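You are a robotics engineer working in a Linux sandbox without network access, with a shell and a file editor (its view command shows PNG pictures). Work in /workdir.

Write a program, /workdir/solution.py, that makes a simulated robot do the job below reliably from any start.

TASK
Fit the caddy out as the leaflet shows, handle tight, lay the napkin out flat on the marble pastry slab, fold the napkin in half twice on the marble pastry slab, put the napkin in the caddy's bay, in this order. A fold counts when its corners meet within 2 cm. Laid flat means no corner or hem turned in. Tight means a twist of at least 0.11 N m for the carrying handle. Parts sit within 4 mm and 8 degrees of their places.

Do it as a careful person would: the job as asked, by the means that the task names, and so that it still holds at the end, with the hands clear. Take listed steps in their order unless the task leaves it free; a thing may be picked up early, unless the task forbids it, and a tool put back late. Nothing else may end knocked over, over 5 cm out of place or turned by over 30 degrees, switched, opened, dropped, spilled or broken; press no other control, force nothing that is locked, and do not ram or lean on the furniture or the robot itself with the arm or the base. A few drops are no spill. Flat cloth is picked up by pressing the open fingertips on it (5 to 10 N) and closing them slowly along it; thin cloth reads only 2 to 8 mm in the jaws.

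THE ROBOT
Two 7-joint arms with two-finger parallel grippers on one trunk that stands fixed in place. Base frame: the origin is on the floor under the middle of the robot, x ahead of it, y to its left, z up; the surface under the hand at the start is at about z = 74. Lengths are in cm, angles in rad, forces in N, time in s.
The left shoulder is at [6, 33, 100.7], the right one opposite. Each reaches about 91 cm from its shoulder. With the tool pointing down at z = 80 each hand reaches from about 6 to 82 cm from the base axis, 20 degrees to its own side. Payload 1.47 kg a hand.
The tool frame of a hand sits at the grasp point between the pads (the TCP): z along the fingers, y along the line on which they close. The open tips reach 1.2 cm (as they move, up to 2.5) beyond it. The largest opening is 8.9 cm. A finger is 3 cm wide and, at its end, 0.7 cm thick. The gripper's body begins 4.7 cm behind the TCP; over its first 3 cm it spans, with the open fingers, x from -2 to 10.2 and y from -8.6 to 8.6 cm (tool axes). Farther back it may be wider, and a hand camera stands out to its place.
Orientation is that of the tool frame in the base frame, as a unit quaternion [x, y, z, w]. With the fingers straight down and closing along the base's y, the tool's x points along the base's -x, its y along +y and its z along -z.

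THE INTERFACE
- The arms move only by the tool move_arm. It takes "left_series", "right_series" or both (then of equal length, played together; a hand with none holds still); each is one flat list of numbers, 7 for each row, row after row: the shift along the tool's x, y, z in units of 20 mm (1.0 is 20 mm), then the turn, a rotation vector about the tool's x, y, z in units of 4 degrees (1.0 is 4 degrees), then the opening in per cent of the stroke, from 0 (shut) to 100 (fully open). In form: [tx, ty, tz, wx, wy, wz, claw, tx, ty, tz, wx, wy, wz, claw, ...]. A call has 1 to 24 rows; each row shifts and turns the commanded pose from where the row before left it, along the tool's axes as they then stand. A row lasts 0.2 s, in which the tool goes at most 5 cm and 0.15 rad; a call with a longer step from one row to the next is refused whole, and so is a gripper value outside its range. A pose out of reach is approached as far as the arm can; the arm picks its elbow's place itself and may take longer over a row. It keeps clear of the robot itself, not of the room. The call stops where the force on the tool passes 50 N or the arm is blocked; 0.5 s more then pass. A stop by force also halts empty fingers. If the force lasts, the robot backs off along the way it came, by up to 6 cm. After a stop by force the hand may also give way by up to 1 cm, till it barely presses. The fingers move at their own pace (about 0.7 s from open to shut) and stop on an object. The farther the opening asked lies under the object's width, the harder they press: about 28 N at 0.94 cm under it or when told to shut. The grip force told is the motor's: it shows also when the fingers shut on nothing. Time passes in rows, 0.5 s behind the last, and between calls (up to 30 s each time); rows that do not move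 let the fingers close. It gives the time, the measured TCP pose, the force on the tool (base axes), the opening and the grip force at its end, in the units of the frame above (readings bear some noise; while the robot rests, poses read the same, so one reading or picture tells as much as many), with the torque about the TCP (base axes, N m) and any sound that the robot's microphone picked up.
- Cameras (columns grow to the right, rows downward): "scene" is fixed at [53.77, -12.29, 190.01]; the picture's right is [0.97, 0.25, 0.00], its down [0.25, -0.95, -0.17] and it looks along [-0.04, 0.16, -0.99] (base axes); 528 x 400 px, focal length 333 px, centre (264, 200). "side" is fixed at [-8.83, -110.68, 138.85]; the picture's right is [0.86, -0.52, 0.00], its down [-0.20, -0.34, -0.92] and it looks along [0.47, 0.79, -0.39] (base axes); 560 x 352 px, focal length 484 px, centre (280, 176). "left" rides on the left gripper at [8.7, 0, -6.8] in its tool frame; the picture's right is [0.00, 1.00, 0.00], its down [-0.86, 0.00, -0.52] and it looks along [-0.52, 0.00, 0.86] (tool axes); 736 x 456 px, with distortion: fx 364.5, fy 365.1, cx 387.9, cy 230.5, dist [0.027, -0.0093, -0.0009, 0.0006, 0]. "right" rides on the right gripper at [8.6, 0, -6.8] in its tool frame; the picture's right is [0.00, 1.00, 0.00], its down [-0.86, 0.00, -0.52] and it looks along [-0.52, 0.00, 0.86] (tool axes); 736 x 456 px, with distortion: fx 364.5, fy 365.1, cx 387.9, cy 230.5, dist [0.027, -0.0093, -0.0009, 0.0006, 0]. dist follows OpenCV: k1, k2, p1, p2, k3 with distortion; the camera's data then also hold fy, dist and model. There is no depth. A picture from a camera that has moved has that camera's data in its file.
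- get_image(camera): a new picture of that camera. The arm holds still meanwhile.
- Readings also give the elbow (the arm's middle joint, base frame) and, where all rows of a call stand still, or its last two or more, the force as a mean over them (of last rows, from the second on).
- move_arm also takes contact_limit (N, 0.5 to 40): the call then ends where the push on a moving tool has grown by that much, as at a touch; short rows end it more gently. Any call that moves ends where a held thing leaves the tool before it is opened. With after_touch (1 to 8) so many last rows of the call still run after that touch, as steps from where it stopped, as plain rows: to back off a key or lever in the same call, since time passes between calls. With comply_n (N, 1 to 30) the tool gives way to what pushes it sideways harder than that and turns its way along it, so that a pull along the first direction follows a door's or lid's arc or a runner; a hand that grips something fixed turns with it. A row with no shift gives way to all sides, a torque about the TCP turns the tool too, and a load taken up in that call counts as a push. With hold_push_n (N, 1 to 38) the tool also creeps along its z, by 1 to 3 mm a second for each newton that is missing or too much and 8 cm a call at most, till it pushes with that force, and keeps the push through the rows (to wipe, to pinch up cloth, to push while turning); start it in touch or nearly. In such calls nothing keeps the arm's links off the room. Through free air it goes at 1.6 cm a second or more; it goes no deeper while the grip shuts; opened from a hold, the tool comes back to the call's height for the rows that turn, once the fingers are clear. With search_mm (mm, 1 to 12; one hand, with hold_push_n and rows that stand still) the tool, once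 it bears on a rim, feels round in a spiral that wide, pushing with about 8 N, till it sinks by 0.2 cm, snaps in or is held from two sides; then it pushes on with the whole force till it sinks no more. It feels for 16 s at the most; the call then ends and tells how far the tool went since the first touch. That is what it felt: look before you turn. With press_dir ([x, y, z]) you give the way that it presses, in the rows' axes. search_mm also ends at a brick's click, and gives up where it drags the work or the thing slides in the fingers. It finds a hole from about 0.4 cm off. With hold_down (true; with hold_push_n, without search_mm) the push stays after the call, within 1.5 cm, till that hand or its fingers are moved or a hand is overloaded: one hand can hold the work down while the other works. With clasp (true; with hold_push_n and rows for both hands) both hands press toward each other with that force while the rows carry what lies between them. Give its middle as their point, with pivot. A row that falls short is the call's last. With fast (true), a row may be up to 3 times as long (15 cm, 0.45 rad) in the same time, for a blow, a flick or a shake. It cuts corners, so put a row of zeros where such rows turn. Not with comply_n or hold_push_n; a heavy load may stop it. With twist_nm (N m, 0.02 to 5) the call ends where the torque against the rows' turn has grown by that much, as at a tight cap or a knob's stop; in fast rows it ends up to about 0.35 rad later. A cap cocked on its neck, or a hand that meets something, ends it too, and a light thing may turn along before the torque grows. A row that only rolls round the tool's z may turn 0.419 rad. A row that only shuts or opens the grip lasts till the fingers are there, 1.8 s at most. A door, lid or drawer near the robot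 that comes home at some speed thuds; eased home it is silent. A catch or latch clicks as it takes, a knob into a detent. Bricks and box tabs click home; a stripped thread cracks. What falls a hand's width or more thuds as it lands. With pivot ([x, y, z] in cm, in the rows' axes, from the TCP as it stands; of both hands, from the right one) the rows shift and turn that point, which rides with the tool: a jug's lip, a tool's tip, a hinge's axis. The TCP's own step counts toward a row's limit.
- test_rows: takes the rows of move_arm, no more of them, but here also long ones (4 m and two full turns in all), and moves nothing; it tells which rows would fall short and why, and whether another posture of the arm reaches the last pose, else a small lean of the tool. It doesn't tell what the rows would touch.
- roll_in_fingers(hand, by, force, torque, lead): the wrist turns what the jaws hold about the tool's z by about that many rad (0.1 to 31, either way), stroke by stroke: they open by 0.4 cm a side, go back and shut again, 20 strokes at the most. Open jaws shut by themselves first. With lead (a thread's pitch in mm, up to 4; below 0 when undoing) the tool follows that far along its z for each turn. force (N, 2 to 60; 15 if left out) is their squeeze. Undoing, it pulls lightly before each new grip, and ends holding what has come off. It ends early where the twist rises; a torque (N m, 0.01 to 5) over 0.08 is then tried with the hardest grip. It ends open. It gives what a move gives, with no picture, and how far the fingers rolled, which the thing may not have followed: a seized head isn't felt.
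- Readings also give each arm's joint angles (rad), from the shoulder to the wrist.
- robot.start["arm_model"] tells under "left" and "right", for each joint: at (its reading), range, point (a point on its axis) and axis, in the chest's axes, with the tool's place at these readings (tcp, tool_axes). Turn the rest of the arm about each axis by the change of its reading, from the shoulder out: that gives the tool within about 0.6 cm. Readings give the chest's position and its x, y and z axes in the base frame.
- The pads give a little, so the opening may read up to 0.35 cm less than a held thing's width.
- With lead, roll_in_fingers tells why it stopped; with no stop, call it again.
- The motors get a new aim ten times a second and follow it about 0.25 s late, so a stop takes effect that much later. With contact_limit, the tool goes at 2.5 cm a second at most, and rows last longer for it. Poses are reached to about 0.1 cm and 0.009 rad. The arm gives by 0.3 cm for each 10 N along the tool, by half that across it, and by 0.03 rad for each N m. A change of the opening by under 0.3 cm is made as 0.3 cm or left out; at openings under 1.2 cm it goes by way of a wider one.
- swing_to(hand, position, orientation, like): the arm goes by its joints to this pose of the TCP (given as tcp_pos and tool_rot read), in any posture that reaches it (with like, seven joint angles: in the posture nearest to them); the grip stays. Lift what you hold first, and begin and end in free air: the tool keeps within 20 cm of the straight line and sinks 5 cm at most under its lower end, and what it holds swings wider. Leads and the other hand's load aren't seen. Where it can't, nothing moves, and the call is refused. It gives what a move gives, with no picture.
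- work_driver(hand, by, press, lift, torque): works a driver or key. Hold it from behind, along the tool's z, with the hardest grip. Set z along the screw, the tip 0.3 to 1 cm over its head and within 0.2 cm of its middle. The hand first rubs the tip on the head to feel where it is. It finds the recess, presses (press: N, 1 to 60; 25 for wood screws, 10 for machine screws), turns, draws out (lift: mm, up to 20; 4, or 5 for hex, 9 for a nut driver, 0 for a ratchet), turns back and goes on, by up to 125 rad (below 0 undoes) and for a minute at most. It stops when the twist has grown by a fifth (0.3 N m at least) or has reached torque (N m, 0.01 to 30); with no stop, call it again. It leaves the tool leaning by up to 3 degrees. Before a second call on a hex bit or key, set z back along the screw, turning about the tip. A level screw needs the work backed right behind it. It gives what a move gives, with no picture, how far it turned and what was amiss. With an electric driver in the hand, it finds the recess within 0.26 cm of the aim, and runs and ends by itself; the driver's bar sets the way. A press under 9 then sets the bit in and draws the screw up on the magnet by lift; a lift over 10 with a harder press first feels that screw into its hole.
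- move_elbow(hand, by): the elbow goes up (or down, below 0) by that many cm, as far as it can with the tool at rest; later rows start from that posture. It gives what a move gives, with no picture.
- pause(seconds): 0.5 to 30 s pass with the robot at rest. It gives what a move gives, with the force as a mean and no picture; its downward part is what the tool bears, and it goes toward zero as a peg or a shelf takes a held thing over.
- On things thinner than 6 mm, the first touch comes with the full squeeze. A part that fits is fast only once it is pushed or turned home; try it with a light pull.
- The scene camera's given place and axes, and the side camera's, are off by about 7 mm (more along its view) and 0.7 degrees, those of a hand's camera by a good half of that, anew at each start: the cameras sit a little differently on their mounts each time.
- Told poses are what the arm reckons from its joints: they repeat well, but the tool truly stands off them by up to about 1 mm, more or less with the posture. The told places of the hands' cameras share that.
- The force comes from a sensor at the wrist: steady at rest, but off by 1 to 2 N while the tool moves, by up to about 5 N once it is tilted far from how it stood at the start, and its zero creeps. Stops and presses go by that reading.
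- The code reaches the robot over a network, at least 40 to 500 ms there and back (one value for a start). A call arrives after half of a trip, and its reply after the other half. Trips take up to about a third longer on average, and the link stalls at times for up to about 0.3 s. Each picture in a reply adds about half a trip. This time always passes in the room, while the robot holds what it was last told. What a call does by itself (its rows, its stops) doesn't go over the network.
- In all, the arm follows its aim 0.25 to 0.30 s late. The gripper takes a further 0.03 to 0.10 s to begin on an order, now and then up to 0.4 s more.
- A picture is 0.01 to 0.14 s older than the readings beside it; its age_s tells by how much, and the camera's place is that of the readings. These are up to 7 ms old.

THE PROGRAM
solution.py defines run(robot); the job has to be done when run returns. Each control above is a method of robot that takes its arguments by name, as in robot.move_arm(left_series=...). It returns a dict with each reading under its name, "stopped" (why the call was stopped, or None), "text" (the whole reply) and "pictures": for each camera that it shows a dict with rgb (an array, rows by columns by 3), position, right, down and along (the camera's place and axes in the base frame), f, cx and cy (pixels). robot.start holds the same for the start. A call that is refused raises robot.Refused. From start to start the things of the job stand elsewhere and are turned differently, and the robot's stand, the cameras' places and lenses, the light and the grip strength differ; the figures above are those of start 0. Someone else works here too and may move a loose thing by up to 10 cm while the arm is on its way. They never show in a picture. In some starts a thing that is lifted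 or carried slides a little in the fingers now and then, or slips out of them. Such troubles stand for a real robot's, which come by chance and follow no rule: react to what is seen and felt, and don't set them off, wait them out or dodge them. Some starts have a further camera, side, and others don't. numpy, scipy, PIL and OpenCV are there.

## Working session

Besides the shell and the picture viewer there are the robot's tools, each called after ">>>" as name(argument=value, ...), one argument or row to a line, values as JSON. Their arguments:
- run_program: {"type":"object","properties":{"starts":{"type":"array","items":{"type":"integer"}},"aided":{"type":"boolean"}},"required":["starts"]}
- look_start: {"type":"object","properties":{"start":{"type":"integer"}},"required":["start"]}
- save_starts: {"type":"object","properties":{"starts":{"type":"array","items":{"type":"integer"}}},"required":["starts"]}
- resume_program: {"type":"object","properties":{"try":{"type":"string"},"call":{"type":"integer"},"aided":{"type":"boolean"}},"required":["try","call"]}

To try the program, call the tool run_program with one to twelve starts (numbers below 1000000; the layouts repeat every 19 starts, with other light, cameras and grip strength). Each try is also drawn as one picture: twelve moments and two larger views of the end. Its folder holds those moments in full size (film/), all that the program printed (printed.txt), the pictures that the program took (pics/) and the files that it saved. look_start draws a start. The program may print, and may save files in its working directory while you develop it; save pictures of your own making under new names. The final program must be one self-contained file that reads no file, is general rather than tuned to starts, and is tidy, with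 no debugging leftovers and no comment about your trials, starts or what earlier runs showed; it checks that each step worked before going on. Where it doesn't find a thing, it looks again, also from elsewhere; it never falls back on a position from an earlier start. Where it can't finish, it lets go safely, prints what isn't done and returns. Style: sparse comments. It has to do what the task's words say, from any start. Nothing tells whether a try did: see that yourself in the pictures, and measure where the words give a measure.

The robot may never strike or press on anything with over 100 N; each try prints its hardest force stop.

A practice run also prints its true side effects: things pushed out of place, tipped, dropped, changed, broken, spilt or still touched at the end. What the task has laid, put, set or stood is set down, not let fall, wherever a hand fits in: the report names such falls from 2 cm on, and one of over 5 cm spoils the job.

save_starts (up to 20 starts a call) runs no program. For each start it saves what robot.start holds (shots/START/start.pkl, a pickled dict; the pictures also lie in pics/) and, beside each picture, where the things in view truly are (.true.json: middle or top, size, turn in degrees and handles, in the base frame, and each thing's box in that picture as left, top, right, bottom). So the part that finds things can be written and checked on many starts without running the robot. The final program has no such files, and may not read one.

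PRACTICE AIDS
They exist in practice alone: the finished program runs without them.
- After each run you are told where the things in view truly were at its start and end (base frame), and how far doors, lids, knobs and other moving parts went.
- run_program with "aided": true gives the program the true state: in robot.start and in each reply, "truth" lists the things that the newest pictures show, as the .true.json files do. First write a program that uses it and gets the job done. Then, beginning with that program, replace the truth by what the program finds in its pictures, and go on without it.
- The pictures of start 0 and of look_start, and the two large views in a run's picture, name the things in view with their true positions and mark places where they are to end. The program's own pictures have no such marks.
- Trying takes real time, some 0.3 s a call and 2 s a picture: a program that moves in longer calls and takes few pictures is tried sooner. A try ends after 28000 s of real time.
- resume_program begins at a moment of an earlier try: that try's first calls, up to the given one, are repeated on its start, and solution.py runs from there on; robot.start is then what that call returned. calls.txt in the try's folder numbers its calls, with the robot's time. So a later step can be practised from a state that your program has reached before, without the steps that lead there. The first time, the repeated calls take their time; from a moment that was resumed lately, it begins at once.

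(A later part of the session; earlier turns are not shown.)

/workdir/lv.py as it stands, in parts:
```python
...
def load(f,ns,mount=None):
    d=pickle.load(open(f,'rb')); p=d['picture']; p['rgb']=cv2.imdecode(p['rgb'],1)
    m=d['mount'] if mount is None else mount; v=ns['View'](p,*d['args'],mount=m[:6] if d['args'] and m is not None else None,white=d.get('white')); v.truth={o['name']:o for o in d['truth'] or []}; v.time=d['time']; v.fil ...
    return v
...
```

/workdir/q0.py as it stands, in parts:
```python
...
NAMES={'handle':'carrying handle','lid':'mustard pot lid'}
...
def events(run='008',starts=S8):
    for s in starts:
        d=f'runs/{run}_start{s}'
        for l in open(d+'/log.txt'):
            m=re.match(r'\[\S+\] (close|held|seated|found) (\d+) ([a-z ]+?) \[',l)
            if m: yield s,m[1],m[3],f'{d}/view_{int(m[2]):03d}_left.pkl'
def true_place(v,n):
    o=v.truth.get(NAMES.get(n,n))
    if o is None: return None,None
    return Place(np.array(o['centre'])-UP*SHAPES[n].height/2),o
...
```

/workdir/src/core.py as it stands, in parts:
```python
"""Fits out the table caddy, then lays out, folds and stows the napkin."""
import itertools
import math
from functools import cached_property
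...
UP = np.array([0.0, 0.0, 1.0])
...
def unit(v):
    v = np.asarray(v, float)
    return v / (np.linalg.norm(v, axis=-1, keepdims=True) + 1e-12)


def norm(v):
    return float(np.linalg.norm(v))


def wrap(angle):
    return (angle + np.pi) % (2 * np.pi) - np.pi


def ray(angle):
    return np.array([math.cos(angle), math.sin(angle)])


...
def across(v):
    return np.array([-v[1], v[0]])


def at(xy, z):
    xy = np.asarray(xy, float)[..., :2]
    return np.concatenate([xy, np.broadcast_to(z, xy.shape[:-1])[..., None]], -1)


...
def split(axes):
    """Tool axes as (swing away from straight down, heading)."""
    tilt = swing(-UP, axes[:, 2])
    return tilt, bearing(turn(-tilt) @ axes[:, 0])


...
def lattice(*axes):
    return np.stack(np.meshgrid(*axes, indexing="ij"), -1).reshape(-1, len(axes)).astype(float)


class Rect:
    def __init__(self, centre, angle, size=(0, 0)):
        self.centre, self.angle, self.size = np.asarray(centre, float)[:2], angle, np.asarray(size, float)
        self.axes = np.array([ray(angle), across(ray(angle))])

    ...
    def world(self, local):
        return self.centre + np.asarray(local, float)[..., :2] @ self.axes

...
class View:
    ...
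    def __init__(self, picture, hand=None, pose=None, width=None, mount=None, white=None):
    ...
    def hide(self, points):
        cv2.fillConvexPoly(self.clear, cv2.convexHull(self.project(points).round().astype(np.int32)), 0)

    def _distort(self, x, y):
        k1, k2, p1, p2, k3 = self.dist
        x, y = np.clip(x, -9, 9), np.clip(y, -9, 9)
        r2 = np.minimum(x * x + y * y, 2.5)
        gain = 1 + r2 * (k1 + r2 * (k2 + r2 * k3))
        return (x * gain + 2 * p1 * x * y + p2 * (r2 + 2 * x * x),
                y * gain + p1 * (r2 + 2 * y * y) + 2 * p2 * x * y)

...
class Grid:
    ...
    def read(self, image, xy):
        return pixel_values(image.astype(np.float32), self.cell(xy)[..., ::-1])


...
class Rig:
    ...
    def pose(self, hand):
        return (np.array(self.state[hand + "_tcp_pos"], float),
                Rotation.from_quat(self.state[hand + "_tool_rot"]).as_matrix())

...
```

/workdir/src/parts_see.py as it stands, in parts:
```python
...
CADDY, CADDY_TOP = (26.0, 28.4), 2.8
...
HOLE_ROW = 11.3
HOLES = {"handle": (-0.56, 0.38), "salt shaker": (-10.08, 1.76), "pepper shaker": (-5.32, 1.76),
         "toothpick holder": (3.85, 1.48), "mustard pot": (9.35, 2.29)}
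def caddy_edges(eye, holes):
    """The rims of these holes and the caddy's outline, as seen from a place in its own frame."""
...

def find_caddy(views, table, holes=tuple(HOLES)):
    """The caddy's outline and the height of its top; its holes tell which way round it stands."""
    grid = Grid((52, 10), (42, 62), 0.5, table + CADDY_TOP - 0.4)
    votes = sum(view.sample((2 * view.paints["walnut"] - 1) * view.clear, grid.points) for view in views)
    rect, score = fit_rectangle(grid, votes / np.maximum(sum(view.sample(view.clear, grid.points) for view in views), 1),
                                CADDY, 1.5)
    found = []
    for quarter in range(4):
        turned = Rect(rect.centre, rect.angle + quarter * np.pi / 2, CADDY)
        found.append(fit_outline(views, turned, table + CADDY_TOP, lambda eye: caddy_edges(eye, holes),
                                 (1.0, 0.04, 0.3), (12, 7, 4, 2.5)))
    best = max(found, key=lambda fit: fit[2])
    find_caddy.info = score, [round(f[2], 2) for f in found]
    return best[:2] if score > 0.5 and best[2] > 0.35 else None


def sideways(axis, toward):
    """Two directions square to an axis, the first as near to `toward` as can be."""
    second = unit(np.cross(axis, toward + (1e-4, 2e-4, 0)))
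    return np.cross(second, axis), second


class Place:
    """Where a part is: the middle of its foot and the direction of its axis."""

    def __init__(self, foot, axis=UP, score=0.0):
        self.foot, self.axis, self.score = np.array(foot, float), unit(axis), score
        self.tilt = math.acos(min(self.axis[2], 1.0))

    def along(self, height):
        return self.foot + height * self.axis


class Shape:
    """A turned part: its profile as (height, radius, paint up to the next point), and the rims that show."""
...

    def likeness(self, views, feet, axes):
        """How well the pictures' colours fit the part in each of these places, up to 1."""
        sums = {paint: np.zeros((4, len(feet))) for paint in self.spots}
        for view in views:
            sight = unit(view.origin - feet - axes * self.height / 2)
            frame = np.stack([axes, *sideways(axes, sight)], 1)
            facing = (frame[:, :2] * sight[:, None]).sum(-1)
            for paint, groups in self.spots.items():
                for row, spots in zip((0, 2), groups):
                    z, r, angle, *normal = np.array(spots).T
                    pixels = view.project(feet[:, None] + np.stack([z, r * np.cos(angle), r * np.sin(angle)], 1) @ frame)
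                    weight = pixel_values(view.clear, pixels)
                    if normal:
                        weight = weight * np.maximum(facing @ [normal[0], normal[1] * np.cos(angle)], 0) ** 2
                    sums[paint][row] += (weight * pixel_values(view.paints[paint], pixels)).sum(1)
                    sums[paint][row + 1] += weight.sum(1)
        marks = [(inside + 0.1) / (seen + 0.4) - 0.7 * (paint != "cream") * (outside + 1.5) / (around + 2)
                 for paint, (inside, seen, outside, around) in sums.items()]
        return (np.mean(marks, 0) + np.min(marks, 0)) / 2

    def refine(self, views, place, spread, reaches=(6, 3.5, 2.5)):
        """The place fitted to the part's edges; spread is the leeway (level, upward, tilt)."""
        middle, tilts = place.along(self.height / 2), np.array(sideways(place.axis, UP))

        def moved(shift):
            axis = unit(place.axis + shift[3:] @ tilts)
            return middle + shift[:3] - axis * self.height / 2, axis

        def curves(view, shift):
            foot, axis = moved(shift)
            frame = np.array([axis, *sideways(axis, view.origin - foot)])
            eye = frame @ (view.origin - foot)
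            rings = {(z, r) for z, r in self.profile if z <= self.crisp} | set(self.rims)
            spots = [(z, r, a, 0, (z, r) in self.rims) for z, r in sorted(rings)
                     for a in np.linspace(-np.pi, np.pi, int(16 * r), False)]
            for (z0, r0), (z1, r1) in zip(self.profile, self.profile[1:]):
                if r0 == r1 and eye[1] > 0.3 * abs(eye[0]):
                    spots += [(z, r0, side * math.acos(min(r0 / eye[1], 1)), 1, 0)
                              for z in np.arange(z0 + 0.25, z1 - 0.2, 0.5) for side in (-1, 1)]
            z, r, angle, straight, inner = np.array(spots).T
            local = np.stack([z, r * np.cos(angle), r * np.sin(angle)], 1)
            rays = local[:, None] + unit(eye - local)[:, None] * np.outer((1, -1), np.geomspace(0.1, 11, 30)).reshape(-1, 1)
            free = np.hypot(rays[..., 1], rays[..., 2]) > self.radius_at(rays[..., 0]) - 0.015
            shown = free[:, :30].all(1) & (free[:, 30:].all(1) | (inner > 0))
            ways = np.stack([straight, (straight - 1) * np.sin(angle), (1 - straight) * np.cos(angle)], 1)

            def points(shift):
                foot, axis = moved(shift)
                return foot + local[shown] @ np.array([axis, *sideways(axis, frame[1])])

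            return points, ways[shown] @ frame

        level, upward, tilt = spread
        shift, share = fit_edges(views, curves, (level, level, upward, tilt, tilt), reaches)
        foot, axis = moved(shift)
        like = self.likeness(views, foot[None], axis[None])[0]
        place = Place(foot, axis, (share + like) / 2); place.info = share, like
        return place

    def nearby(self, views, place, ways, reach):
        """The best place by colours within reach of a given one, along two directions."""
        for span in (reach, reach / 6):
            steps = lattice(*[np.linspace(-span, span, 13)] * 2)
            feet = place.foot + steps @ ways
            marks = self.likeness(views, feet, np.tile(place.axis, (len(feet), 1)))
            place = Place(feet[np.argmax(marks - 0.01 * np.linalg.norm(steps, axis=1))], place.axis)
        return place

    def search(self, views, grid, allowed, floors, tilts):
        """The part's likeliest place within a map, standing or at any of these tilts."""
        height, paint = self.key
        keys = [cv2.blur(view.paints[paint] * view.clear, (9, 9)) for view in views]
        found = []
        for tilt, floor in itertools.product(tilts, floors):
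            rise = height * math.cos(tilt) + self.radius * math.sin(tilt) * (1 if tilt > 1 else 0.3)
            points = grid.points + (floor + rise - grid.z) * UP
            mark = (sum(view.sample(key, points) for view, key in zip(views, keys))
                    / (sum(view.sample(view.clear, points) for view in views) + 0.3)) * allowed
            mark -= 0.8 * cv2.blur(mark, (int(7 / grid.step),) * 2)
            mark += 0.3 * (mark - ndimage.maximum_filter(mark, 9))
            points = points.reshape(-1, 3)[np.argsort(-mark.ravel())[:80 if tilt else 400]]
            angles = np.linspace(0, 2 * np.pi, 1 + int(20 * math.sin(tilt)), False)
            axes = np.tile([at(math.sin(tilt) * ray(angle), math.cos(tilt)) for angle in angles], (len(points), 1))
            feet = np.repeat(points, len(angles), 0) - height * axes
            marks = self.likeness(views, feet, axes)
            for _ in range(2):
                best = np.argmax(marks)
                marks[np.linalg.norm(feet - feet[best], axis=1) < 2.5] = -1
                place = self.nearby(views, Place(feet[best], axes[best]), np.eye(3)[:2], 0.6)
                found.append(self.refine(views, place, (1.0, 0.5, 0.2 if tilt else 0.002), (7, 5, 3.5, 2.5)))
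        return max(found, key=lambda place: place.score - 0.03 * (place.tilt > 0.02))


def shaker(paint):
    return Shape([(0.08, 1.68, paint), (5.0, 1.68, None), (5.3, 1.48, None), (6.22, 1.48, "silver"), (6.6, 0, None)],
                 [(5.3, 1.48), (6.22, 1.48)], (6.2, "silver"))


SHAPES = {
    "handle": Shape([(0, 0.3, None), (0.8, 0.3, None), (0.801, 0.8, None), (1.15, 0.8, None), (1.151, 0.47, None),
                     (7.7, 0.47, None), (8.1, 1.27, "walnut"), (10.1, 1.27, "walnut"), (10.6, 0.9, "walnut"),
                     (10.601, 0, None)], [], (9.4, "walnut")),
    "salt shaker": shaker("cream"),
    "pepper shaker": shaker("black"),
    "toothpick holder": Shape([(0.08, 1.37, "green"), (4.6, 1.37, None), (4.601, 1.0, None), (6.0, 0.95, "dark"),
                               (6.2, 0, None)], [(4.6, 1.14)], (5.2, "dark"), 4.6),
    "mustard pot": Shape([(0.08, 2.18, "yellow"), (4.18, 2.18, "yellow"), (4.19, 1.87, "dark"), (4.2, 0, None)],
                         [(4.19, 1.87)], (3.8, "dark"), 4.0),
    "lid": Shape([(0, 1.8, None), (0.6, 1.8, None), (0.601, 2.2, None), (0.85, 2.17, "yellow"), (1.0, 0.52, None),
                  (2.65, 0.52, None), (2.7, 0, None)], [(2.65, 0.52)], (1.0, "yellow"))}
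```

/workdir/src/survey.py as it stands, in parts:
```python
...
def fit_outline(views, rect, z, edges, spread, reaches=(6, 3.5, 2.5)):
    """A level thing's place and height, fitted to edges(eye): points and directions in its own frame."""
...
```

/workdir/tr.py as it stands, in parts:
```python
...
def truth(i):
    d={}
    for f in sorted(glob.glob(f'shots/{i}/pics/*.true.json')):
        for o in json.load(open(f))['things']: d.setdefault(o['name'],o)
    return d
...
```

View /workdir/v/a.png

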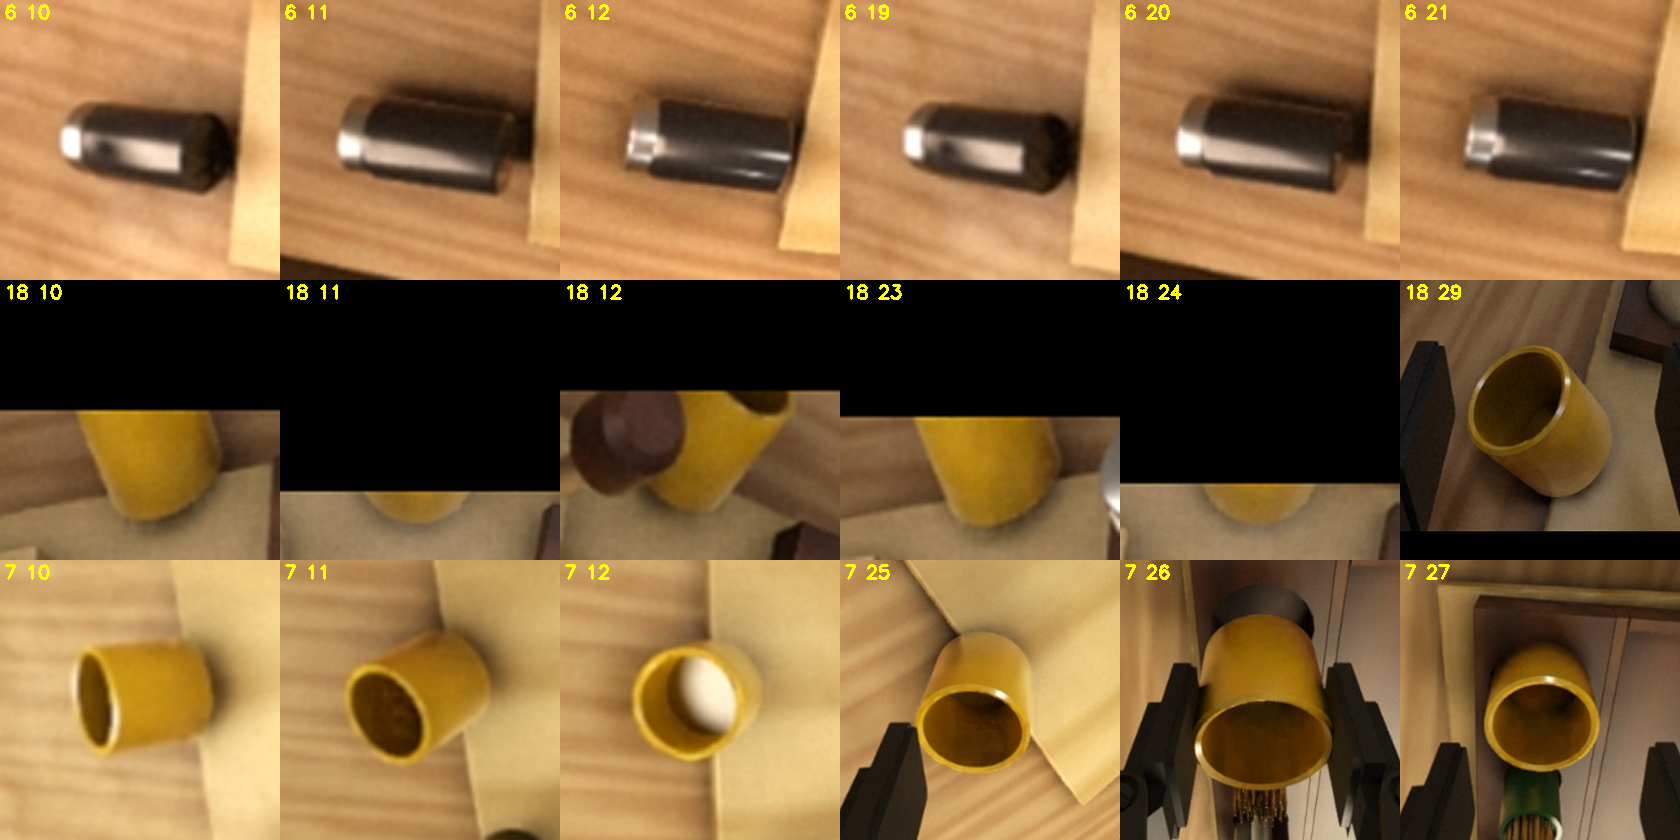

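```bash
cd /workdir && sed -n '1,3p' runs/008_start2/calls.txt | cut -c1-200; grep -n -E ' (25[0-9]|26[0-3])\.[0-9]' runs/008_start2/calls.txt | cut -c1-200; grep -A3 -E 'seated 27' runs/008_start2/log.txt; cat t5.py fake.py
```

```text
1 5.2 s move_arm
2 6.4 s pause
3 6.5 s get_image
112:112 251.2 s move_arm
113:113 253.4 s move_arm
114:114 254.9 s move_arm
115:115 256.3 s move_arm
116:116 257.4 s pause
117:117 257.5 s get_image
118:118 260.6 s move_arm
119:119 261.7 s pause
120:120 261.9 s get_image
121:121 262.8 s move_arm
[257/417] seated 27 mustard pot [-0.08, 0.07, 0.15] [0.0, -0.03, 1.0] [0.66, 0.38] ERR [[-0.04, 0.01, -0.02], 0] GOAL [[0.04, 0.01, -0.17], 0]
[257/417]  grasp 1.7 [49.31, 35.76, 78.83] [[-0.0, 0.0, 0.0], -0.81] 2.85
[262/425] close 28 lid [-0.02, 0.13, 0.05] [0.0, -0.0, 1.0] [0.87, 0.69] ERR [[-0.01, -0.02, 0.14], 0]
[266/431]  shut 1.41 False [-0.55, 0.17, -0.07] [-0.03, 0.01, 0.02]
import sys,os,time; from tr import *; from fake import Fake
src=open('solution.py').read(); os.chdir('/tmp'); ns={}; exec(compile(src,'solution.py','exec'),ns); globals().update(ns); os.chdir('/workdir')
TN={'handle':'carrying handle','lid':'mustard pot lid'}
for i in map(int,sys.argv[1:]):
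    T=truth(i); rob=Fake(start(i)); rig=Rig(rob); room=Room(rig); ns['LOG']=open(os.devnull,'w'); slab=Rect(T['marble pastry slab']['top'],0,SLAB)
    L=T.get('caddy leaflet')
    if L:
        for level in range(1,5): room.add(f"leaflet {level}", Rect(L['centre'], np.radians(L['yaw']+90), (LEAFLET[0] * (1.25 - level / 4), LEAFLET[1])), 74+ LEAFLET_HEIGHT * level / 4, 0.3)
    rig.move([{h:rig.parked(h) for h in HANDS}])
    f=Fitter.__new__(Fitter); f.rig,f.room,f.slab,f.hand,f.places,f.seated=rig,room,slab,'left',{},set(); c=T['table caddy']; f.note_caddy(Rect(c['centre'],np.radians(c['yaw']),CADDY),76.8)
    for n,sh in SHAPES.items():
        o=T.get(TN.get(n,n))
        if o is None: continue
        t=np.radians(o['tilt']); ax=np.array([0,np.sin(t),np.cos(t)]); f.note(n,Place(np.array(o['centre'])-ax*sh.height/2,ax))
    out=[]; t0=time.time()
    for n in list(f.places):
        p=f.places[n]
        try: pose,op=f.grasp(n,p)
        except Failed as e: out.append(str(e)); continue
        f.reach((pose[0]+6*UP,pose[1]),grip=percent(op)); rig.go('left',pose); held=f.held(p); _,m,q=f.setting(n,held,f.seat(n).foot,f.top)
        tr=[]; _go=rig.go; rig.go=lambda h,*w,**k:(tr.extend(w),_go(h,*w,**k))[1]
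        f.carry(n,held,(q[0]+3.7*UP,q[1])); rig.go=_go; rig.go('left',q); f.seated.add(n); f.note(n,f.seat(n)); rig.go('left',(q[0]+6*UP,))
        out.append('%s l%.0f h%.0f o%.1f>h%.0f m%.1f up%.0f'%(n[:3],np.degrees(norm(split(pose[1])[0])),np.degrees(split(pose[1])[1]),op-GRASPS[n][1],np.degrees(split(q[1])[1]),m,tr[0][0][2]-pose[0][2]))
    print(i,' | '.join(out),'t%.0f cpu%.1f'%(rob.t,time.time()-t0))
"""Kinematics-only stand-in for the robot, to catch plain bugs; pictures come from a callback."""
import numpy as np, pickle
from scipy.spatial.transform import Rotation as R
class Fake:
    class Refused(Exception): pass
    def __init__(s,start):
        s.start=start; s.st={k:v for k,v in start.items() if k!='pictures'}; s.t=0
    def out(s): return dict(s.st,stopped=None,text='',time_s=s.t)
    def move_arm(s,**k):
        for h in ('left','right'):
            if h+'_series' in k:
                rows=np.reshape(k[h+'_series'],(-1,7)); assert 1<=len(rows)<=24
                p=np.array(s.st[h+'_tcp_pos'],float); r=R.from_quat(s.st[h+'_tool_rot'])
                for w in rows:
                    assert np.linalg.norm(w[:3])*2<=5 and np.radians(np.linalg.norm(w[3:6])*4)<=0.15,w
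                    p=p+r.apply(w[:3]*2); r=r*R.from_rotvec(np.radians(w[3:6]*4))
                s.st[h+'_tcp_pos']=p; s.st[h+'_tool_rot']=r.as_quat(); s.st[h+'_gripper_width']=max(rows[-1,6]*0.089,getattr(s,'thick',0.2))
                x=r.as_matrix()[:,0]; sh=np.array([6,33 if h=='left' else -33]); a=np.arctan2(x[1],x[0])-np.arctan2(p[1]-sh[1],p[0]-sh[0])
                s.st[h+'_joint angles']=[0]*6+[(a+np.pi)%(2*np.pi)-np.pi]
        s.t+=0.2*len(rows)+0.8; return s.out()
    def pause(s,seconds): s.t+=seconds; return s.out()
    def roll_in_fingers(s,**k): return dict(s.out(),text='tight')
    def get_image(s,camera): return dict(pictures={camera:s.start['pictures'][camera]})
```

```bash
cd /workdir && cat > q5.py <<'E'
from q0 import *
a=load('runs/008_start2/view_027_left.pkl',ns); b=load('runs/008_start2/view_028_left.pkl',ns); c=load('runs/008_start2/view_029_left.pkl',ns)
for v in (a,b): print(v.pose[0],split(v.pose[1]),v.width)
for v in (a,b,c): print({k:(o.get('centre'),o.get('yaw')) for k,o in v.truth.items() if 'centre' in o})
cv2.imwrite('v/a.png',np.hstack([a.rgb,b.rgb])[...,::-1])
E
python3 q5.py; ls runs/008_start2/film
```

```text
[50.29  8.62 85.75] (array([-0.03484731, -0.01626927,  0.        ]), -1.2942007467894077) 5.36
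[49.28 35.85 83.21] (array([-0.00183844,  0.00078533,  0.        ]), -0.8074210589033087) 2.88
{'table caddy': ([38.6, 17.4, 75.9], -87.0), 'salt shaker': ([49.4, 27.8, 78.9], 3.0), 'pepper shaker': ([49.6, 23.1, 78.9], -64.0), 'toothpick holder': ([50.1, 14.0, 78.7], 100.0), 'mustard pot': ([50.3, 8.6, 77.7], -22.0), 'mustard pot lid': ([49.3, 35.9, 76.3], -53.0), 'carrying handle': ([49.9, 18.3, 81.3], -110.0), 'napkin': ([60.8, -27.5, 75.7], None), 'small maple board': ([38.2, 25.0, 74.5], -87.0), 'caddy leaflet': ([73.3, 16.3, 87.3], -105.0), 'handle block': ([47.8, 42.6, 75.8], -87.0)}
{'table caddy': ([38.7, 17.7, 75.9], -87.0), 'salt shaker': ([49.4, 28.3, 78.9], 4.0), 'pepper shaker': ([49.6, 23.6, 78.9], -64.0), 'toothpick holder': ([50.3, 14.5, 78.7], 102.0), 'mustard pot': ([50.5, 9.1, 77.7], -21.0), 'mustard pot lid': ([49.3, 35.9, 76.3], -53.0), 'carrying handle': ([50.0, 18.8, 81.3], -111.0), 'napkin': ([60.8, -27.5, 75.7], None), 'handle block': ([47.8, 42.6, 75.8], -87.0), 'small maple board': ([38.2, 25.0, 74.5], -87.0), 'caddy leaflet': ([73.3, 16.3, 87.3], -105.0)}
{'table caddy': ([38.7, 17.7, 75.9], -87.0), 'salt shaker': ([49.4, 28.3, 78.9], 4.0), 'pepper shaker': ([49.6, 23.6, 78.9], -64.0), 'toothpick holder': ([50.3, 14.5, 78.7], 102.0), 'mustard pot': ([50.5, 9.1, 77.7], -21.0), 'mustard pot lid': ([50.4, 8.6, 83.5], -83.0), 'carrying handle': ([50.0, 18.8, 81.3], -111.0), 'napkin': ([60.8, -27.5, 75.7], None), 'small maple board': ([38.2, 25.0, 74.5], -87.0), 'caddy leaflet': ([73.3, 16.3, 87.3], -105.0), 'handle block': ([47.8, 42.6, 75.8], -87.0)}
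00_0s.png
01_8s.png
02_29s.png
03_41s.png
04_56s.png
05_67s.png
06_160s.png
07_178s.png
08_198s.png
09_223s.png
10_262s.png
11_299s.png
```

View /workdir/v/a.png

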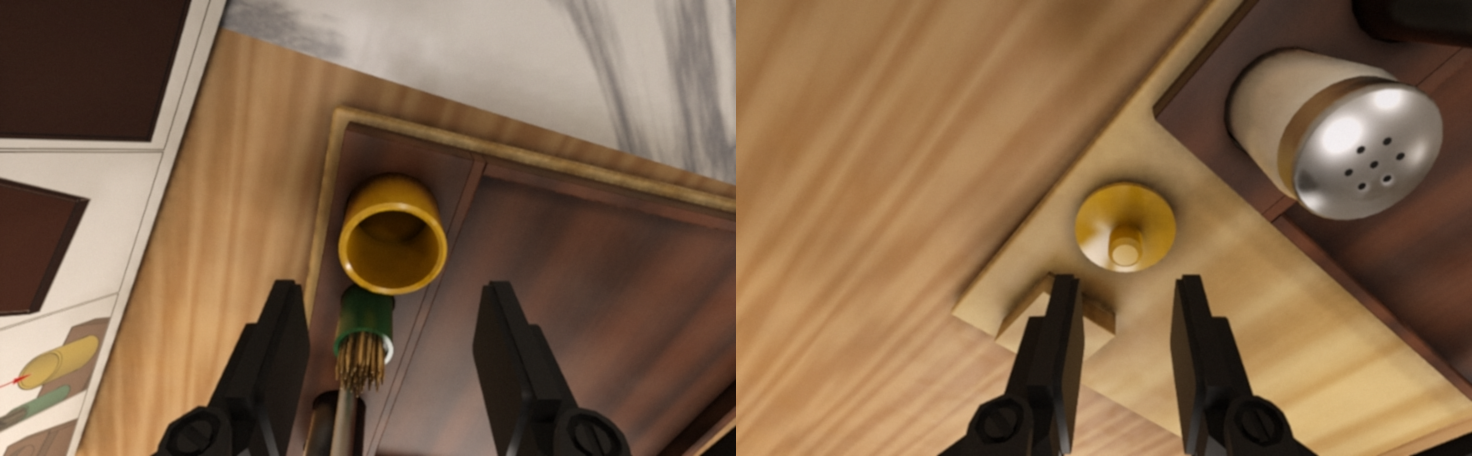

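```bash
cd /workdir && python3 - <<'E'
import re
s=open('src/core.py').read()
s=s.replace('''import itertools
import math''','''import copy
import itertools
import math''')
s=s.replace('''    def _distort(self, x, y):''','''    def without(self, hulls):
        """The same picture with these bodies masked."""
        view = copy.copy(self)
        view.clear = self.clear.copy()
        for points in hulls:
            if ((points - self.origin) @ self.axes[:, 2]).min() > 1:
                view.hide(points)
        return view

    def _distort(self, x, y):''')
open('src/core.py','w').write(s)
s=open('src/parts_see.py').read()
s=s.replace('''    def __init__(self, foot, axis=UP, score=0.0):
        self.foot, self.axis, self.score = np.array(foot, float), unit(axis), score
''','''    def __init__(self, foot, axis=UP, edges=0.0, colours=0.0):
        self.foot, self.axis = np.array(foot, float), unit(axis)
        self.edges, self.score = edges, (edges + colours) / 2
''')
s=s.replace('''    def likeness(self, views''','''    def hulls(self, place, grow=0.15):
        ring = np.array([ray(angle) for angle in np.arange(0, 6.3, 0.4)]) @ np.array(sideways(place.axis, UP))
        return [np.concatenate([place.along(z) + (r + grow) * ring for z, r in pair])
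                for pair in zip(self.profile, self.profile[1:])]

    def likeness(self, views''')
s=s.replace('''    def refine(self, views, place, spread, reaches=(6, 3.5, 2.5)):
        """The place fitted to the part's edges; spread is the leeway (level, upward, tilt)."""''','''    def refine(self, views, place, spread, reaches=(12, 8, 5, 3), sunk=-1.0):
        """The place fitted to the part's edges; spread is the leeway (level, upward, tilt), sunk the hidden length."""''')
s=s.replace("shown = free[:, :30].all(1) & (free[:, 30:].all(1) | (inner > 0))","shown = free[:, :30].all(1) & (free[:, 30:].all(1) | (inner > 0)) & (z > sunk)")
s=s.replace('''        like = self.likeness(views, foot[None], axis[None])[0]
        place = Place(foot, axis, (share + like) / 2); place.info = share, like
        return place
''','''        return Place(foot, axis, share, self.likeness(views, foot[None], axis[None])[0])
''')
s=s[:s.index('def shaker(paint)')]+'''def shaker(paint):
    return Shape([(0.05, 1.7, paint), (5.2, 1.7, None), (5.35, 1.5, None), (6.25, 1.5, "silver"), (6.6, 0, None)],
                 [(5.35, 1.5), (6.25, 1.5)], (6.2, "silver"))


SHAPES = {
    "handle": Shape([(0, 0.3, None), (0.8, 0.3, None), (0.801, 0.8, None), (1.15, 0.8, None), (1.151, 0.49, None),
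                     (7.7, 0.49, None), (8.1, 1.3, "walnut"), (10.15, 1.3, "walnut"), (10.6, 0.9, "walnut"),
                     (10.601, 0, None)], [], (9.4, "walnut")),
    "salt shaker": shaker("cream"),
    "pepper shaker": shaker("black"),
    "toothpick holder": Shape([(0.03, 1.4, "green"), (4.52, 1.4, None), (4.521, 1.0, None), (6.0, 0.95, "dark"),
                               (6.2, 0, None)], [(4.52, 1.17)], (5.2, "dark"), 4.52),
    "mustard pot": Shape([(0.03, 2.2, "yellow"), (4.18, 2.2, "yellow"), (4.19, 1.88, "dark"), (4.2, 0, None)],
                         [(4.19, 1.88)], (3.8, "dark"), 4.18),
    "lid": Shape([(0, 1.8, None), (0.62, 1.8, None), (0.621, 2.2, None), (0.8, 2.2, "yellow"), (1.15, 0.7, None),
                  (2.45, 0.7, None), (2.69, 0.52, None), (2.7, 0, None)], [(2.45, 0.7)], (1.0, "yellow"))}
'''
open('src/parts_see.py','w').write(s)
E
cat > q6.py <<'E'
from q0 import *
DEP={'handle':0.8,'lid':0.62}
rng=np.random.default_rng(0)
def masks(v,n):
    o=v.truth[NAMES.get(n,n)]; H=[]
    for m in SHAPES:
        p,t=true_place(v,m)
        if m!=n and t and t['tilt']<3 and norm(p.along(SHAPES[m].height)-v.origin)<norm(np.array(o['centre'])-v.origin): H+=SHAPES[m].hulls(p)
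    return v.without(H)
names=sys.argv[1:] or list(SHAPES)
for n in names:
  sh=SHAPES[n]; R={}; neg=[]
  for s,kind,name,f in events():
    if name!=n or kind=='found' or s==15: continue
    v=load(f,ns); p,o=true_place(v,n)
    if o is None or o['tilt']>1: continue
    v=masks(v,n); sunk=DEP.get(n,1.2)+0.05 if kind=='seated' else -1
    if n=='handle' and kind=='close': sunk=0.75
    for mode,sp in (('fix',(0.25,0.04,0.002)),('z',(0.25,0.25,0.002)),('free',(0.3,0.3,0.1))):
        q=sh.refine([v],Place(p.foot+at(rng.normal(0,0.12,2),0)),sp,sunk=sunk)
        d=v.origin-p.foot; w=unit(at(d,0)); e=q.foot-p.foot
        R.setdefault((kind,mode),[]).append((e@w,e@np.cross(UP,w),e[2],q.axis@w,q.edges,2*q.score-q.edges))
    if kind=='close':
        for k in range(4):
            q=sh.refine([v],sh.nearby([v],Place(p.foot+at(ray(rng.uniform(0,6.28))*rng.uniform(2.5,7),0)),np.eye(3)[:2],0.5),(0.5,0.25,0.002))
            if norm((q.foot-p.foot)[:2])>1: neg.append((q.edges,2*q.score-q.edges))
  for k,e in R.items(): print(n[:6],*k,len(e),np.mean(e,0).round(2),np.std(e,0).round(2)[:4],'min',np.min(e,0)[4:].round(2))
  neg=np.array(neg); print('  neg',neg[np.argsort(-neg[:,0])[:4]].round(2).tolist())
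E
time python3 q6.py
```

```text
handle close fix 16 [-0.03  0.05 -0.   -0.    0.92  0.73] [0.05 0.1  0.01 0.  ] min [0.79 0.65]
handle close z 16 [-0.05  0.05 -0.04 -0.    0.93  0.74] [0.06 0.1  0.09 0.  ] min [0.85 0.68]
handle close free 16 [-0.02  0.02 -0.12 -0.01  0.94  0.77] [0.05 0.1  0.08 0.  ] min [0.87 0.69]
handle held fix 11 [ 0.    0.01 -0.01  0.    0.72  0.59] [0.06 0.05 0.01 0.  ] min [0.55 0.35]
handle held z 11 [-0.06  0.02 -0.09 -0.    0.78  0.6 ] [0.08 0.05 0.09 0.  ] min [0.64 0.33]
handle held free 11 [-0.07 -0.01 -0.16 -0.01  0.87  0.63] [0.07 0.06 0.08 0.01] min [0.71 0.34]
handle seated fix 11 [ 0.01 -0.01 -0.01  0.    0.85  0.58] [0.1  0.09 0.   0.  ] min [0.56 0.28]
handle seated z 11 [-0.06 -0.01 -0.13 -0.    0.87  0.58] [0.08 0.09 0.05 0.  ] min [0.59 0.28]
handle seated free 11 [ 0.04 -0.03 -0.17 -0.01  0.87  0.58] [0.13 0.11 0.08 0.02] min [0.71 0.28]
  neg [[0.46, -0.08], [0.37, 0.17], [0.37, -0.07], [0.34, -0.05]]
salt s close fix 11 [ 0.05 -0.04 -0.01  0.    0.85  0.84] [0.1  0.09 0.01 0.  ] min [0.77 0.68]
salt s close z 11 [ 0.01 -0.03 -0.09  0.    0.87  0.85] [0.1  0.09 0.05 0.  ] min [0.83 0.7 ]
salt s close free 11 [-0.03 -0.05 -0.05  0.01  0.88  0.85] [0.09 0.1  0.06 0.  ] min [0.85 0.71]
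salt s held fix 11 [ 0.02  0.03 -0.02  0.    0.76  0.45] [0.12 0.07 0.03 0.  ] min [0.6  0.12]
salt s held z 11 [-0.01  0.03 -0.04  0.    0.77  0.45] [0.1  0.07 0.07 0.  ] min [0.7  0.12]
salt s held free 11 [-0.01  0.03 -0.01  0.01  0.88  0.45] [0.1  0.07 0.08 0.01] min [0.77 0.16]
salt s seated fix 11 [ 0.06 -0.02 -0.01  0.    0.91  0.66] [0.09 0.07 0.01 0.  ] min [0.83 0.52]
salt s seated z 11 [ 0.05 -0.02 -0.03  0.    0.92  0.66] [0.09 0.07 0.07 0.  ] min [0.81 0.53]
salt s seated free 11 [ 0.01 -0.04 -0.03  0.01  0.92  0.67] [0.1  0.08 0.07 0.01] min [0.85 0.55]
  neg [[0.38, 0.18], [0.27, 0.12], [0.26, -0.08], [0.23, 0.09]]
pepper close fix 10 [-0.01 -0.04 -0.03  0.    0.73  0.71] [0.11 0.08 0.01 0.  ] min [0.65 0.54]
pepper close z 10 [-0.07 -0.04 -0.16  0.    0.77  0.72] [0.1  0.09 0.04 0.  ] min [0.66 0.54]
pepper close free 10 [-0.09 -0.04 -0.13  0.01  0.78  0.72] [0.09 0.1  0.04 0.  ] min [0.69 0.54]
pepper held fix 10 [ 0.04  0.03 -0.01  0.    0.7   0.25] [0.17 0.12 0.02 0.  ] min [0.56 0.1 ]
pepper held z 10 [-0.01  0.02 -0.05  0.    0.75  0.25] [0.11 0.12 0.09 0.  ] min [0.63 0.11]
pepper held free 10 [-0.05  0.02 -0.03  0.01  0.85  0.25] [0.11 0.13 0.09 0.01] min [0.69 0.13]
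pepper seated fix 10 [ 0.05  0.02 -0.    0.    0.82  0.39] [0.15 0.13 0.01 0.  ] min [0.77 0.19]
pepper seated z 10 [ 0.05  0.02 -0.01  0.    0.82  0.39] [0.14 0.13 0.06 0.  ] min [0.79 0.19]
pepper seated free 10 [-0.04  0.   -0.01  0.01  0.83  0.39] [0.18 0.13 0.06 0.02] min [0.8  0.23]
  neg [[0.33, 0.03], [0.32, -0.06], [0.31, -0.02], [0.26, 0.01]]
toothp close fix 18 [ 0.02 -0.   -0.01  0.    0.6   0.48] [0.09 0.06 0.   0.  ] min [0.49 0.25]
toothp close z 18 [-0.07 -0.01 -0.25  0.    0.68  0.48] [0.08 0.07 0.06 0.  ] min [0.61 0.24]
toothp close free 18 [-0.08 -0.   -0.27  0.    0.69  0.48] [0.08 0.06 0.05 0.02] min [0.52 0.17]
toothp held fix 10 [-0.01 -0.03 -0.01  0.    0.58  0.27] [0.1  0.06 0.01 0.  ] min [0.45 0.14]
toothp held z 10 [-0.09 -0.03 -0.15  0.    0.71  0.28] [0.09 0.06 0.1  0.  ] min [0.5  0.16]
toothp held free 10 [-0.05 -0.05 -0.05  0.02  0.77  0.26] [0.11 0.08 0.07 0.04] min [0.64 0.16]
toothp seated fix 10 [ 0.02 -0.03 -0.01  0.    0.74  0.29] [0.1  0.06 0.   0.  ] min [0.52 0.16]
toothp seated z 10 [-0.01 -0.04 -0.1  -0.    0.77  0.3 ] [0.08 0.06 0.08 0.  ] min [0.52 0.18]
toothp seated free 10 [ 0.14 -0.06 -0.15 -0.03  0.75  0.3 ] [0.21 0.08 0.06 0.05] min [0.53 0.16]
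  neg [[0.37, 0.06], [0.33, 0.11], [0.32, 0.05], [0.31, -0.05]]
mustar close fix 8 [ 0.04 -0.05 -0.02  0.    0.8   0.73] [0.07 0.12 0.02 0.  ] min [0.65 0.58]
mustar close z 8 [ 0.08 -0.02  0.02  0.    0.78  0.72] [0.16 0.1  0.24 0.  ] min [0.45 0.6 ]
mustar close free 8 [-0.01 -0.05 -0.03  0.02  0.81  0.74] [0.06 0.11 0.08 0.01] min [0.73 0.59]
mustar held fix 8 [ 0.01 -0.05 -0.04  0.    0.77  0.57] [0.09 0.07 0.02 0.  ] min [0.71 0.41]
mustar held z 8 [-0.02 -0.05 -0.07  0.    0.81  0.57] [0.08 0.07 0.04 0.  ] min [0.72 0.41]
mustar held free 8 [-0.1  -0.05 -0.09  0.02  0.88  0.58] [0.13 0.06 0.03 0.01] min [0.79 0.43]
mustar seated fix 9 [ 0.15 -0.05 -0.01  0.    0.69  0.37] [0.11 0.07 0.01 0.  ] min [0.45 0.27]
mustar seated z 9 [ 0.1  -0.05 -0.03  0.    0.72  0.37] [0.1  0.08 0.05 0.  ] min [0.54 0.28]
mustar seated free 9 [-0.15  0.01 -0.06  0.07  0.73  0.39] [0.18 0.09 0.09 0.06] min [0.59 0.29]
  neg [[0.29, 0.08], [0.24, -0.17], [0.23, 0.17], [0.22, 0.14]]
lid close fix 9 [-0.05 -0.03  0.    0.    0.86  0.81] [0.09 0.09 0.01 0.  ] min [0.77 0.68]
lid close z 9 [-0.03 -0.03  0.02  0.    0.87  0.81] [0.1  0.1  0.06 0.  ] min [0.81 0.68]
lid close free 9 [-0.07 -0.03 -0.02  0.01  0.85  0.81] [0.12 0.09 0.08 0.01] min [0.76 0.67]
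lid held fix 9 [ 0.1  -0.03  0.   -0.    0.72  0.48] [0.11 0.07 0.01 0.  ] min [0.64 0.33]
lid held z 9 [ 0.09 -0.04 -0.01 -0.    0.74  0.49] [0.07 0.06 0.09 0.  ] min [0.62 0.37]
lid held free 9 [ 0.16 -0.03 -0.02 -0.05  0.78  0.52] [0.06 0.08 0.12 0.02] min [0.36 0.43]
lid seated fix 8 [-0.01 -0.04 -0.    0.    0.82  0.81] [0.1  0.1  0.01 0.  ] min [0.71 0.57]
lid seated z 8 [-0.03 -0.03 -0.03  0.    0.83  0.81] [0.13 0.1  0.07 0.  ] min [0.72 0.57]
lid seated free 8 [-0.05 -0.02 -0.02 -0.02  0.8   0.8 ] [0.13 0.09 0.08 0.04] min [0.56 0.51]
  neg [[0.34, -0.12], [0.29, -0.13], [0.29, 0.05], [0.27, -0.16]]
real	0m9.424s
user	0m8.779s
sys	0m0.776s
```

```bash
cd /workdir && python3 - <<'E'
s=open('src/parts_see.py').read()
s=s.replace('''        self.edges, self.score = edges, (edges + colours) / 2
''','''        self.edges, self.score, self.shown = edges, (edges + colours) / 2, edges + colours / 2 > 0.55
''')
s=s.replace('''    def nearby(self, views, place, ways, reach):
        """The best place by colours within reach of a given one, along two directions."""
        for span in (reach, reach / 6):
            steps = lattice(*[np.linspace(-span, span, 13)] * 2)
            feet = place.foot + steps @ ways
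''','''    def settle(self, views, place, spread, ways, sunk=-1.0):
        """The best of the fits that begin at a place and a step to each side of it."""
        steps = lattice(*[(0, -1, 1)] * len(ways))
        fits = [self.refine(views, Place(place.foot + step @ ways, place.axis), spread, (8, 5, 3), sunk) for step in steps]
        return max(fits, key=lambda fit: fit.edges - 0.05 * norm(fit.foot - place.foot))

    def nearby(self, views, place):
        for span in (0.6, 0.1):
            steps = at(lattice(*[np.linspace(-span, span, 13)] * 2), 0)
            feet = place.foot + steps
''')
s=s.replace("self.nearby(views, Place(feet[best], axes[best]), np.eye(3)[:2], 0.6)","self.nearby(views, Place(feet[best], axes[best]))")
s=s.replace("(0.05, 1.7, paint), (5.2, 1.7, None), (5.35, 1.5, None), (6.25, 1.5,","(0.06, 1.685, paint), (5.2, 1.685, None), (5.33, 1.49, None), (6.24, 1.49,").replace("[(5.35, 1.5), (6.25, 1.5)]","[(5.33, 1.49), (6.24, 1.49)]")
s=s.replace('(8.1, 1.3, "walnut"), (10.15, 1.3,','(8.1, 1.285, "walnut"), (10.13, 1.285,').replace('0.49, None','0.48, None')
s=s.replace('(0.03, 1.4, "green"), (4.52, 1.4, None), (4.521,','(0.05, 1.37, "green"), (4.53, 1.37, None), (4.531,').replace('[(4.52, 1.17)], (5.2, "dark"), 4.52','[(4.53, 1.14)], (5.2, "dark"), 4.53')
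s=s.replace('(0.03, 2.2, "yellow"), (4.18, 2.2, "yellow"), (4.19, 1.88,','(0.03, 2.19, "yellow"), (4.18, 2.19, "yellow"), (4.19, 1.87,').replace('[(4.19, 1.88)]','[(4.19, 1.87)]')
s=s.replace('''    found = []
    for quarter in range(4):
        turned = Rect(rect.centre, rect.angle + quarter * np.pi / 2, CADDY)
        found.append(fit_outline(views, turned, table + CADDY_TOP, lambda eye: caddy_edges(eye, holes),
                                 (1.0, 0.04, 0.3), (12, 7, 4, 2.5)))
    best = max(found, key=lambda fit: fit[2])
    find_caddy.info = score, [round(f[2], 2) for f in found]
    return best[:2] if score > 0.5 and best[2] > 0.35 else None
''','''    angles = rect.angle + np.pi / 2 * np.arange(4)
    if known:
        angles = angles[abs(wrap(angles - known.angle)) < 0.9]
    caddy, share = fit_caddy(views, [Rect(rect.centre, angle, CADDY) for angle in angles], table, holes)
    find_caddy.info = score, share
    return caddy if score > 0.4 and share > 0.5 else None
''')
s=s.replace('''def find_caddy(views, table, holes=tuple(HOLES)):
    """The caddy's outline and the height of its top; its holes tell which way round it stands."""''','''def fit_caddy(views, guesses, table, holes):
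    fits = [fit_outline(views, guess, table + CADDY_TOP, lambda eye: caddy_edges(eye, holes), (0.8, 0.03, 0.04),
                        (12, 7, 4, 2.5)) for guess in guesses]
    return max(fits, key=lambda fit: fit[2])[::2]


def find_caddy(views, table, holes, known=None):
    """The caddy's outline; its holes tell which way round it stands."""''')
open('src/parts_see.py','w').write(s)
E
cat > q7.py <<'E'
from q0 import *
import time
order=list(SHAPES); R={}
rng=np.random.default_rng(0)
for s,kind,name,f in events():
    if kind not in('held','seated') or s==15: continue
    v=load(f,ns); p,o=true_place(v,name); c=v.truth.get('table caddy')
    if o is None or o['tilt']>1 or c is None: continue
    H=[]
    for m in SHAPES:
        q,t=true_place(v,m)
        if t and t['tilt']<3: H+=SHAPES[m].hulls(q)
    k=order.index(name)+(kind=='seated'); holes=[h for h in HOLES if h not in order[:k]]
    true=Rect(c['centre'],np.radians(c['yaw']),CADDY); w=v.without(H)
    cad,share=fit_caddy([w],[Rect(true.centre+rng.normal(0,0.15,2),true.angle,CADDY)],v.table,holes)
    bad=max(fit_caddy([w],[Rect(true.centre+ray(a)*r,true.angle,CADDY)],v.table,holes)[::-1] for a,r in ((rng.uniform(0,6),2.5),)); 
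    hole=(HOLES.get(name,HOLES['mustard pot'])[0],HOLE_ROW); e=cad.world(hole)-true.world(hole); u=unit((v.origin-p.foot)[:2])
    sunk=-1 if kind=='held' else {'handle':0.8,'lid':0.62}.get(name,1.2)+0.05
    q=SHAPES[name].settle([v],p,(0.25,0.05,0.004),0.25*np.eye(3)[:2],sunk); d=(q.foot-p.foot)[:2]-e
    R.setdefault((name,kind),[]).append((e@u,e@across(u),d@u,d@across(u),share,q.edges,bad[0] if norm(bad[1].centre-true.centre)>0.4 else 0))
for k,e in R.items(): print(k[0][:6],k[1],len(e),np.mean(e,0).round(2),np.std(e,0).round(2)[:4],'min',np.min(e,0)[4:6].round(2),'bad',np.max(e,0)[6].round(2))
E
time python3 q7.py
```

```text
handle held 11 [-0.01 -0.03  0.02  0.04  0.84  0.76  0.21] [0.1  0.11 0.11 0.1 ] min [0.78 0.58] bad 0.29
handle seated 11 [ 0.06 -0.03 -0.03  0.02  0.88  0.88  0.24] [0.17 0.13 0.14 0.12] min [0.75 0.64] bad 0.34
salt s held 11 [ 0.06 -0.02 -0.02  0.05  0.9   0.84  0.24] [0.17 0.14 0.11 0.1 ] min [0.69 0.77] bad 0.36
salt s seated 11 [ 0.05 -0.02  0.03 -0.    0.87  0.91  0.28] [0.16 0.13 0.11 0.1 ] min [0.74 0.83] bad 0.63
pepper held 10 [-0.06  0.02  0.09 -0.01  0.82  0.79  0.34] [0.16 0.13 0.18 0.05] min [0.71 0.65] bad 0.63
pepper seated 10 [-0.08  0.02  0.13 -0.01  0.78  0.84  0.3 ] [0.13 0.15 0.07 0.07] min [0.54 0.81] bad 0.51
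toothp held 10 [ 0.09 -0.03 -0.04 -0.    0.74  0.66  0.2 ] [0.12 0.06 0.1  0.05] min [0.57 0.55] bad 0.32
toothp seated 10 [ 0.08 -0.05  0.01  0.02  0.87  0.79  0.19] [0.1  0.06 0.05 0.04] min [0.64 0.61] bad 0.29
mustar held 8 [ 0.08 -0.07 -0.07  0.03  0.86  0.82  0.32] [0.12 0.04 0.08 0.05] min [0.73 0.72] bad 0.47
mustar seated 9 [ 0.06 -0.08  0.03  0.04  0.92  0.76  0.35] [0.08 0.07 0.08 0.04] min [0.52 0.68] bad 0.6
lid held 9 [ 0.03 -0.09  0.07  0.06  0.89  0.76  0.42] [0.11 0.22 0.11 0.24] min [0.73 0.68] bad 0.85
lid seated 8 [ 0.05 -0.06 -0.07  0.03  0.84  0.86  0.57] [0.09 0.09 0.09 0.12] min [0.56 0.76] bad 0.74
real	0m9.326s
user	0m8.853s
sys	0m0.623s
```

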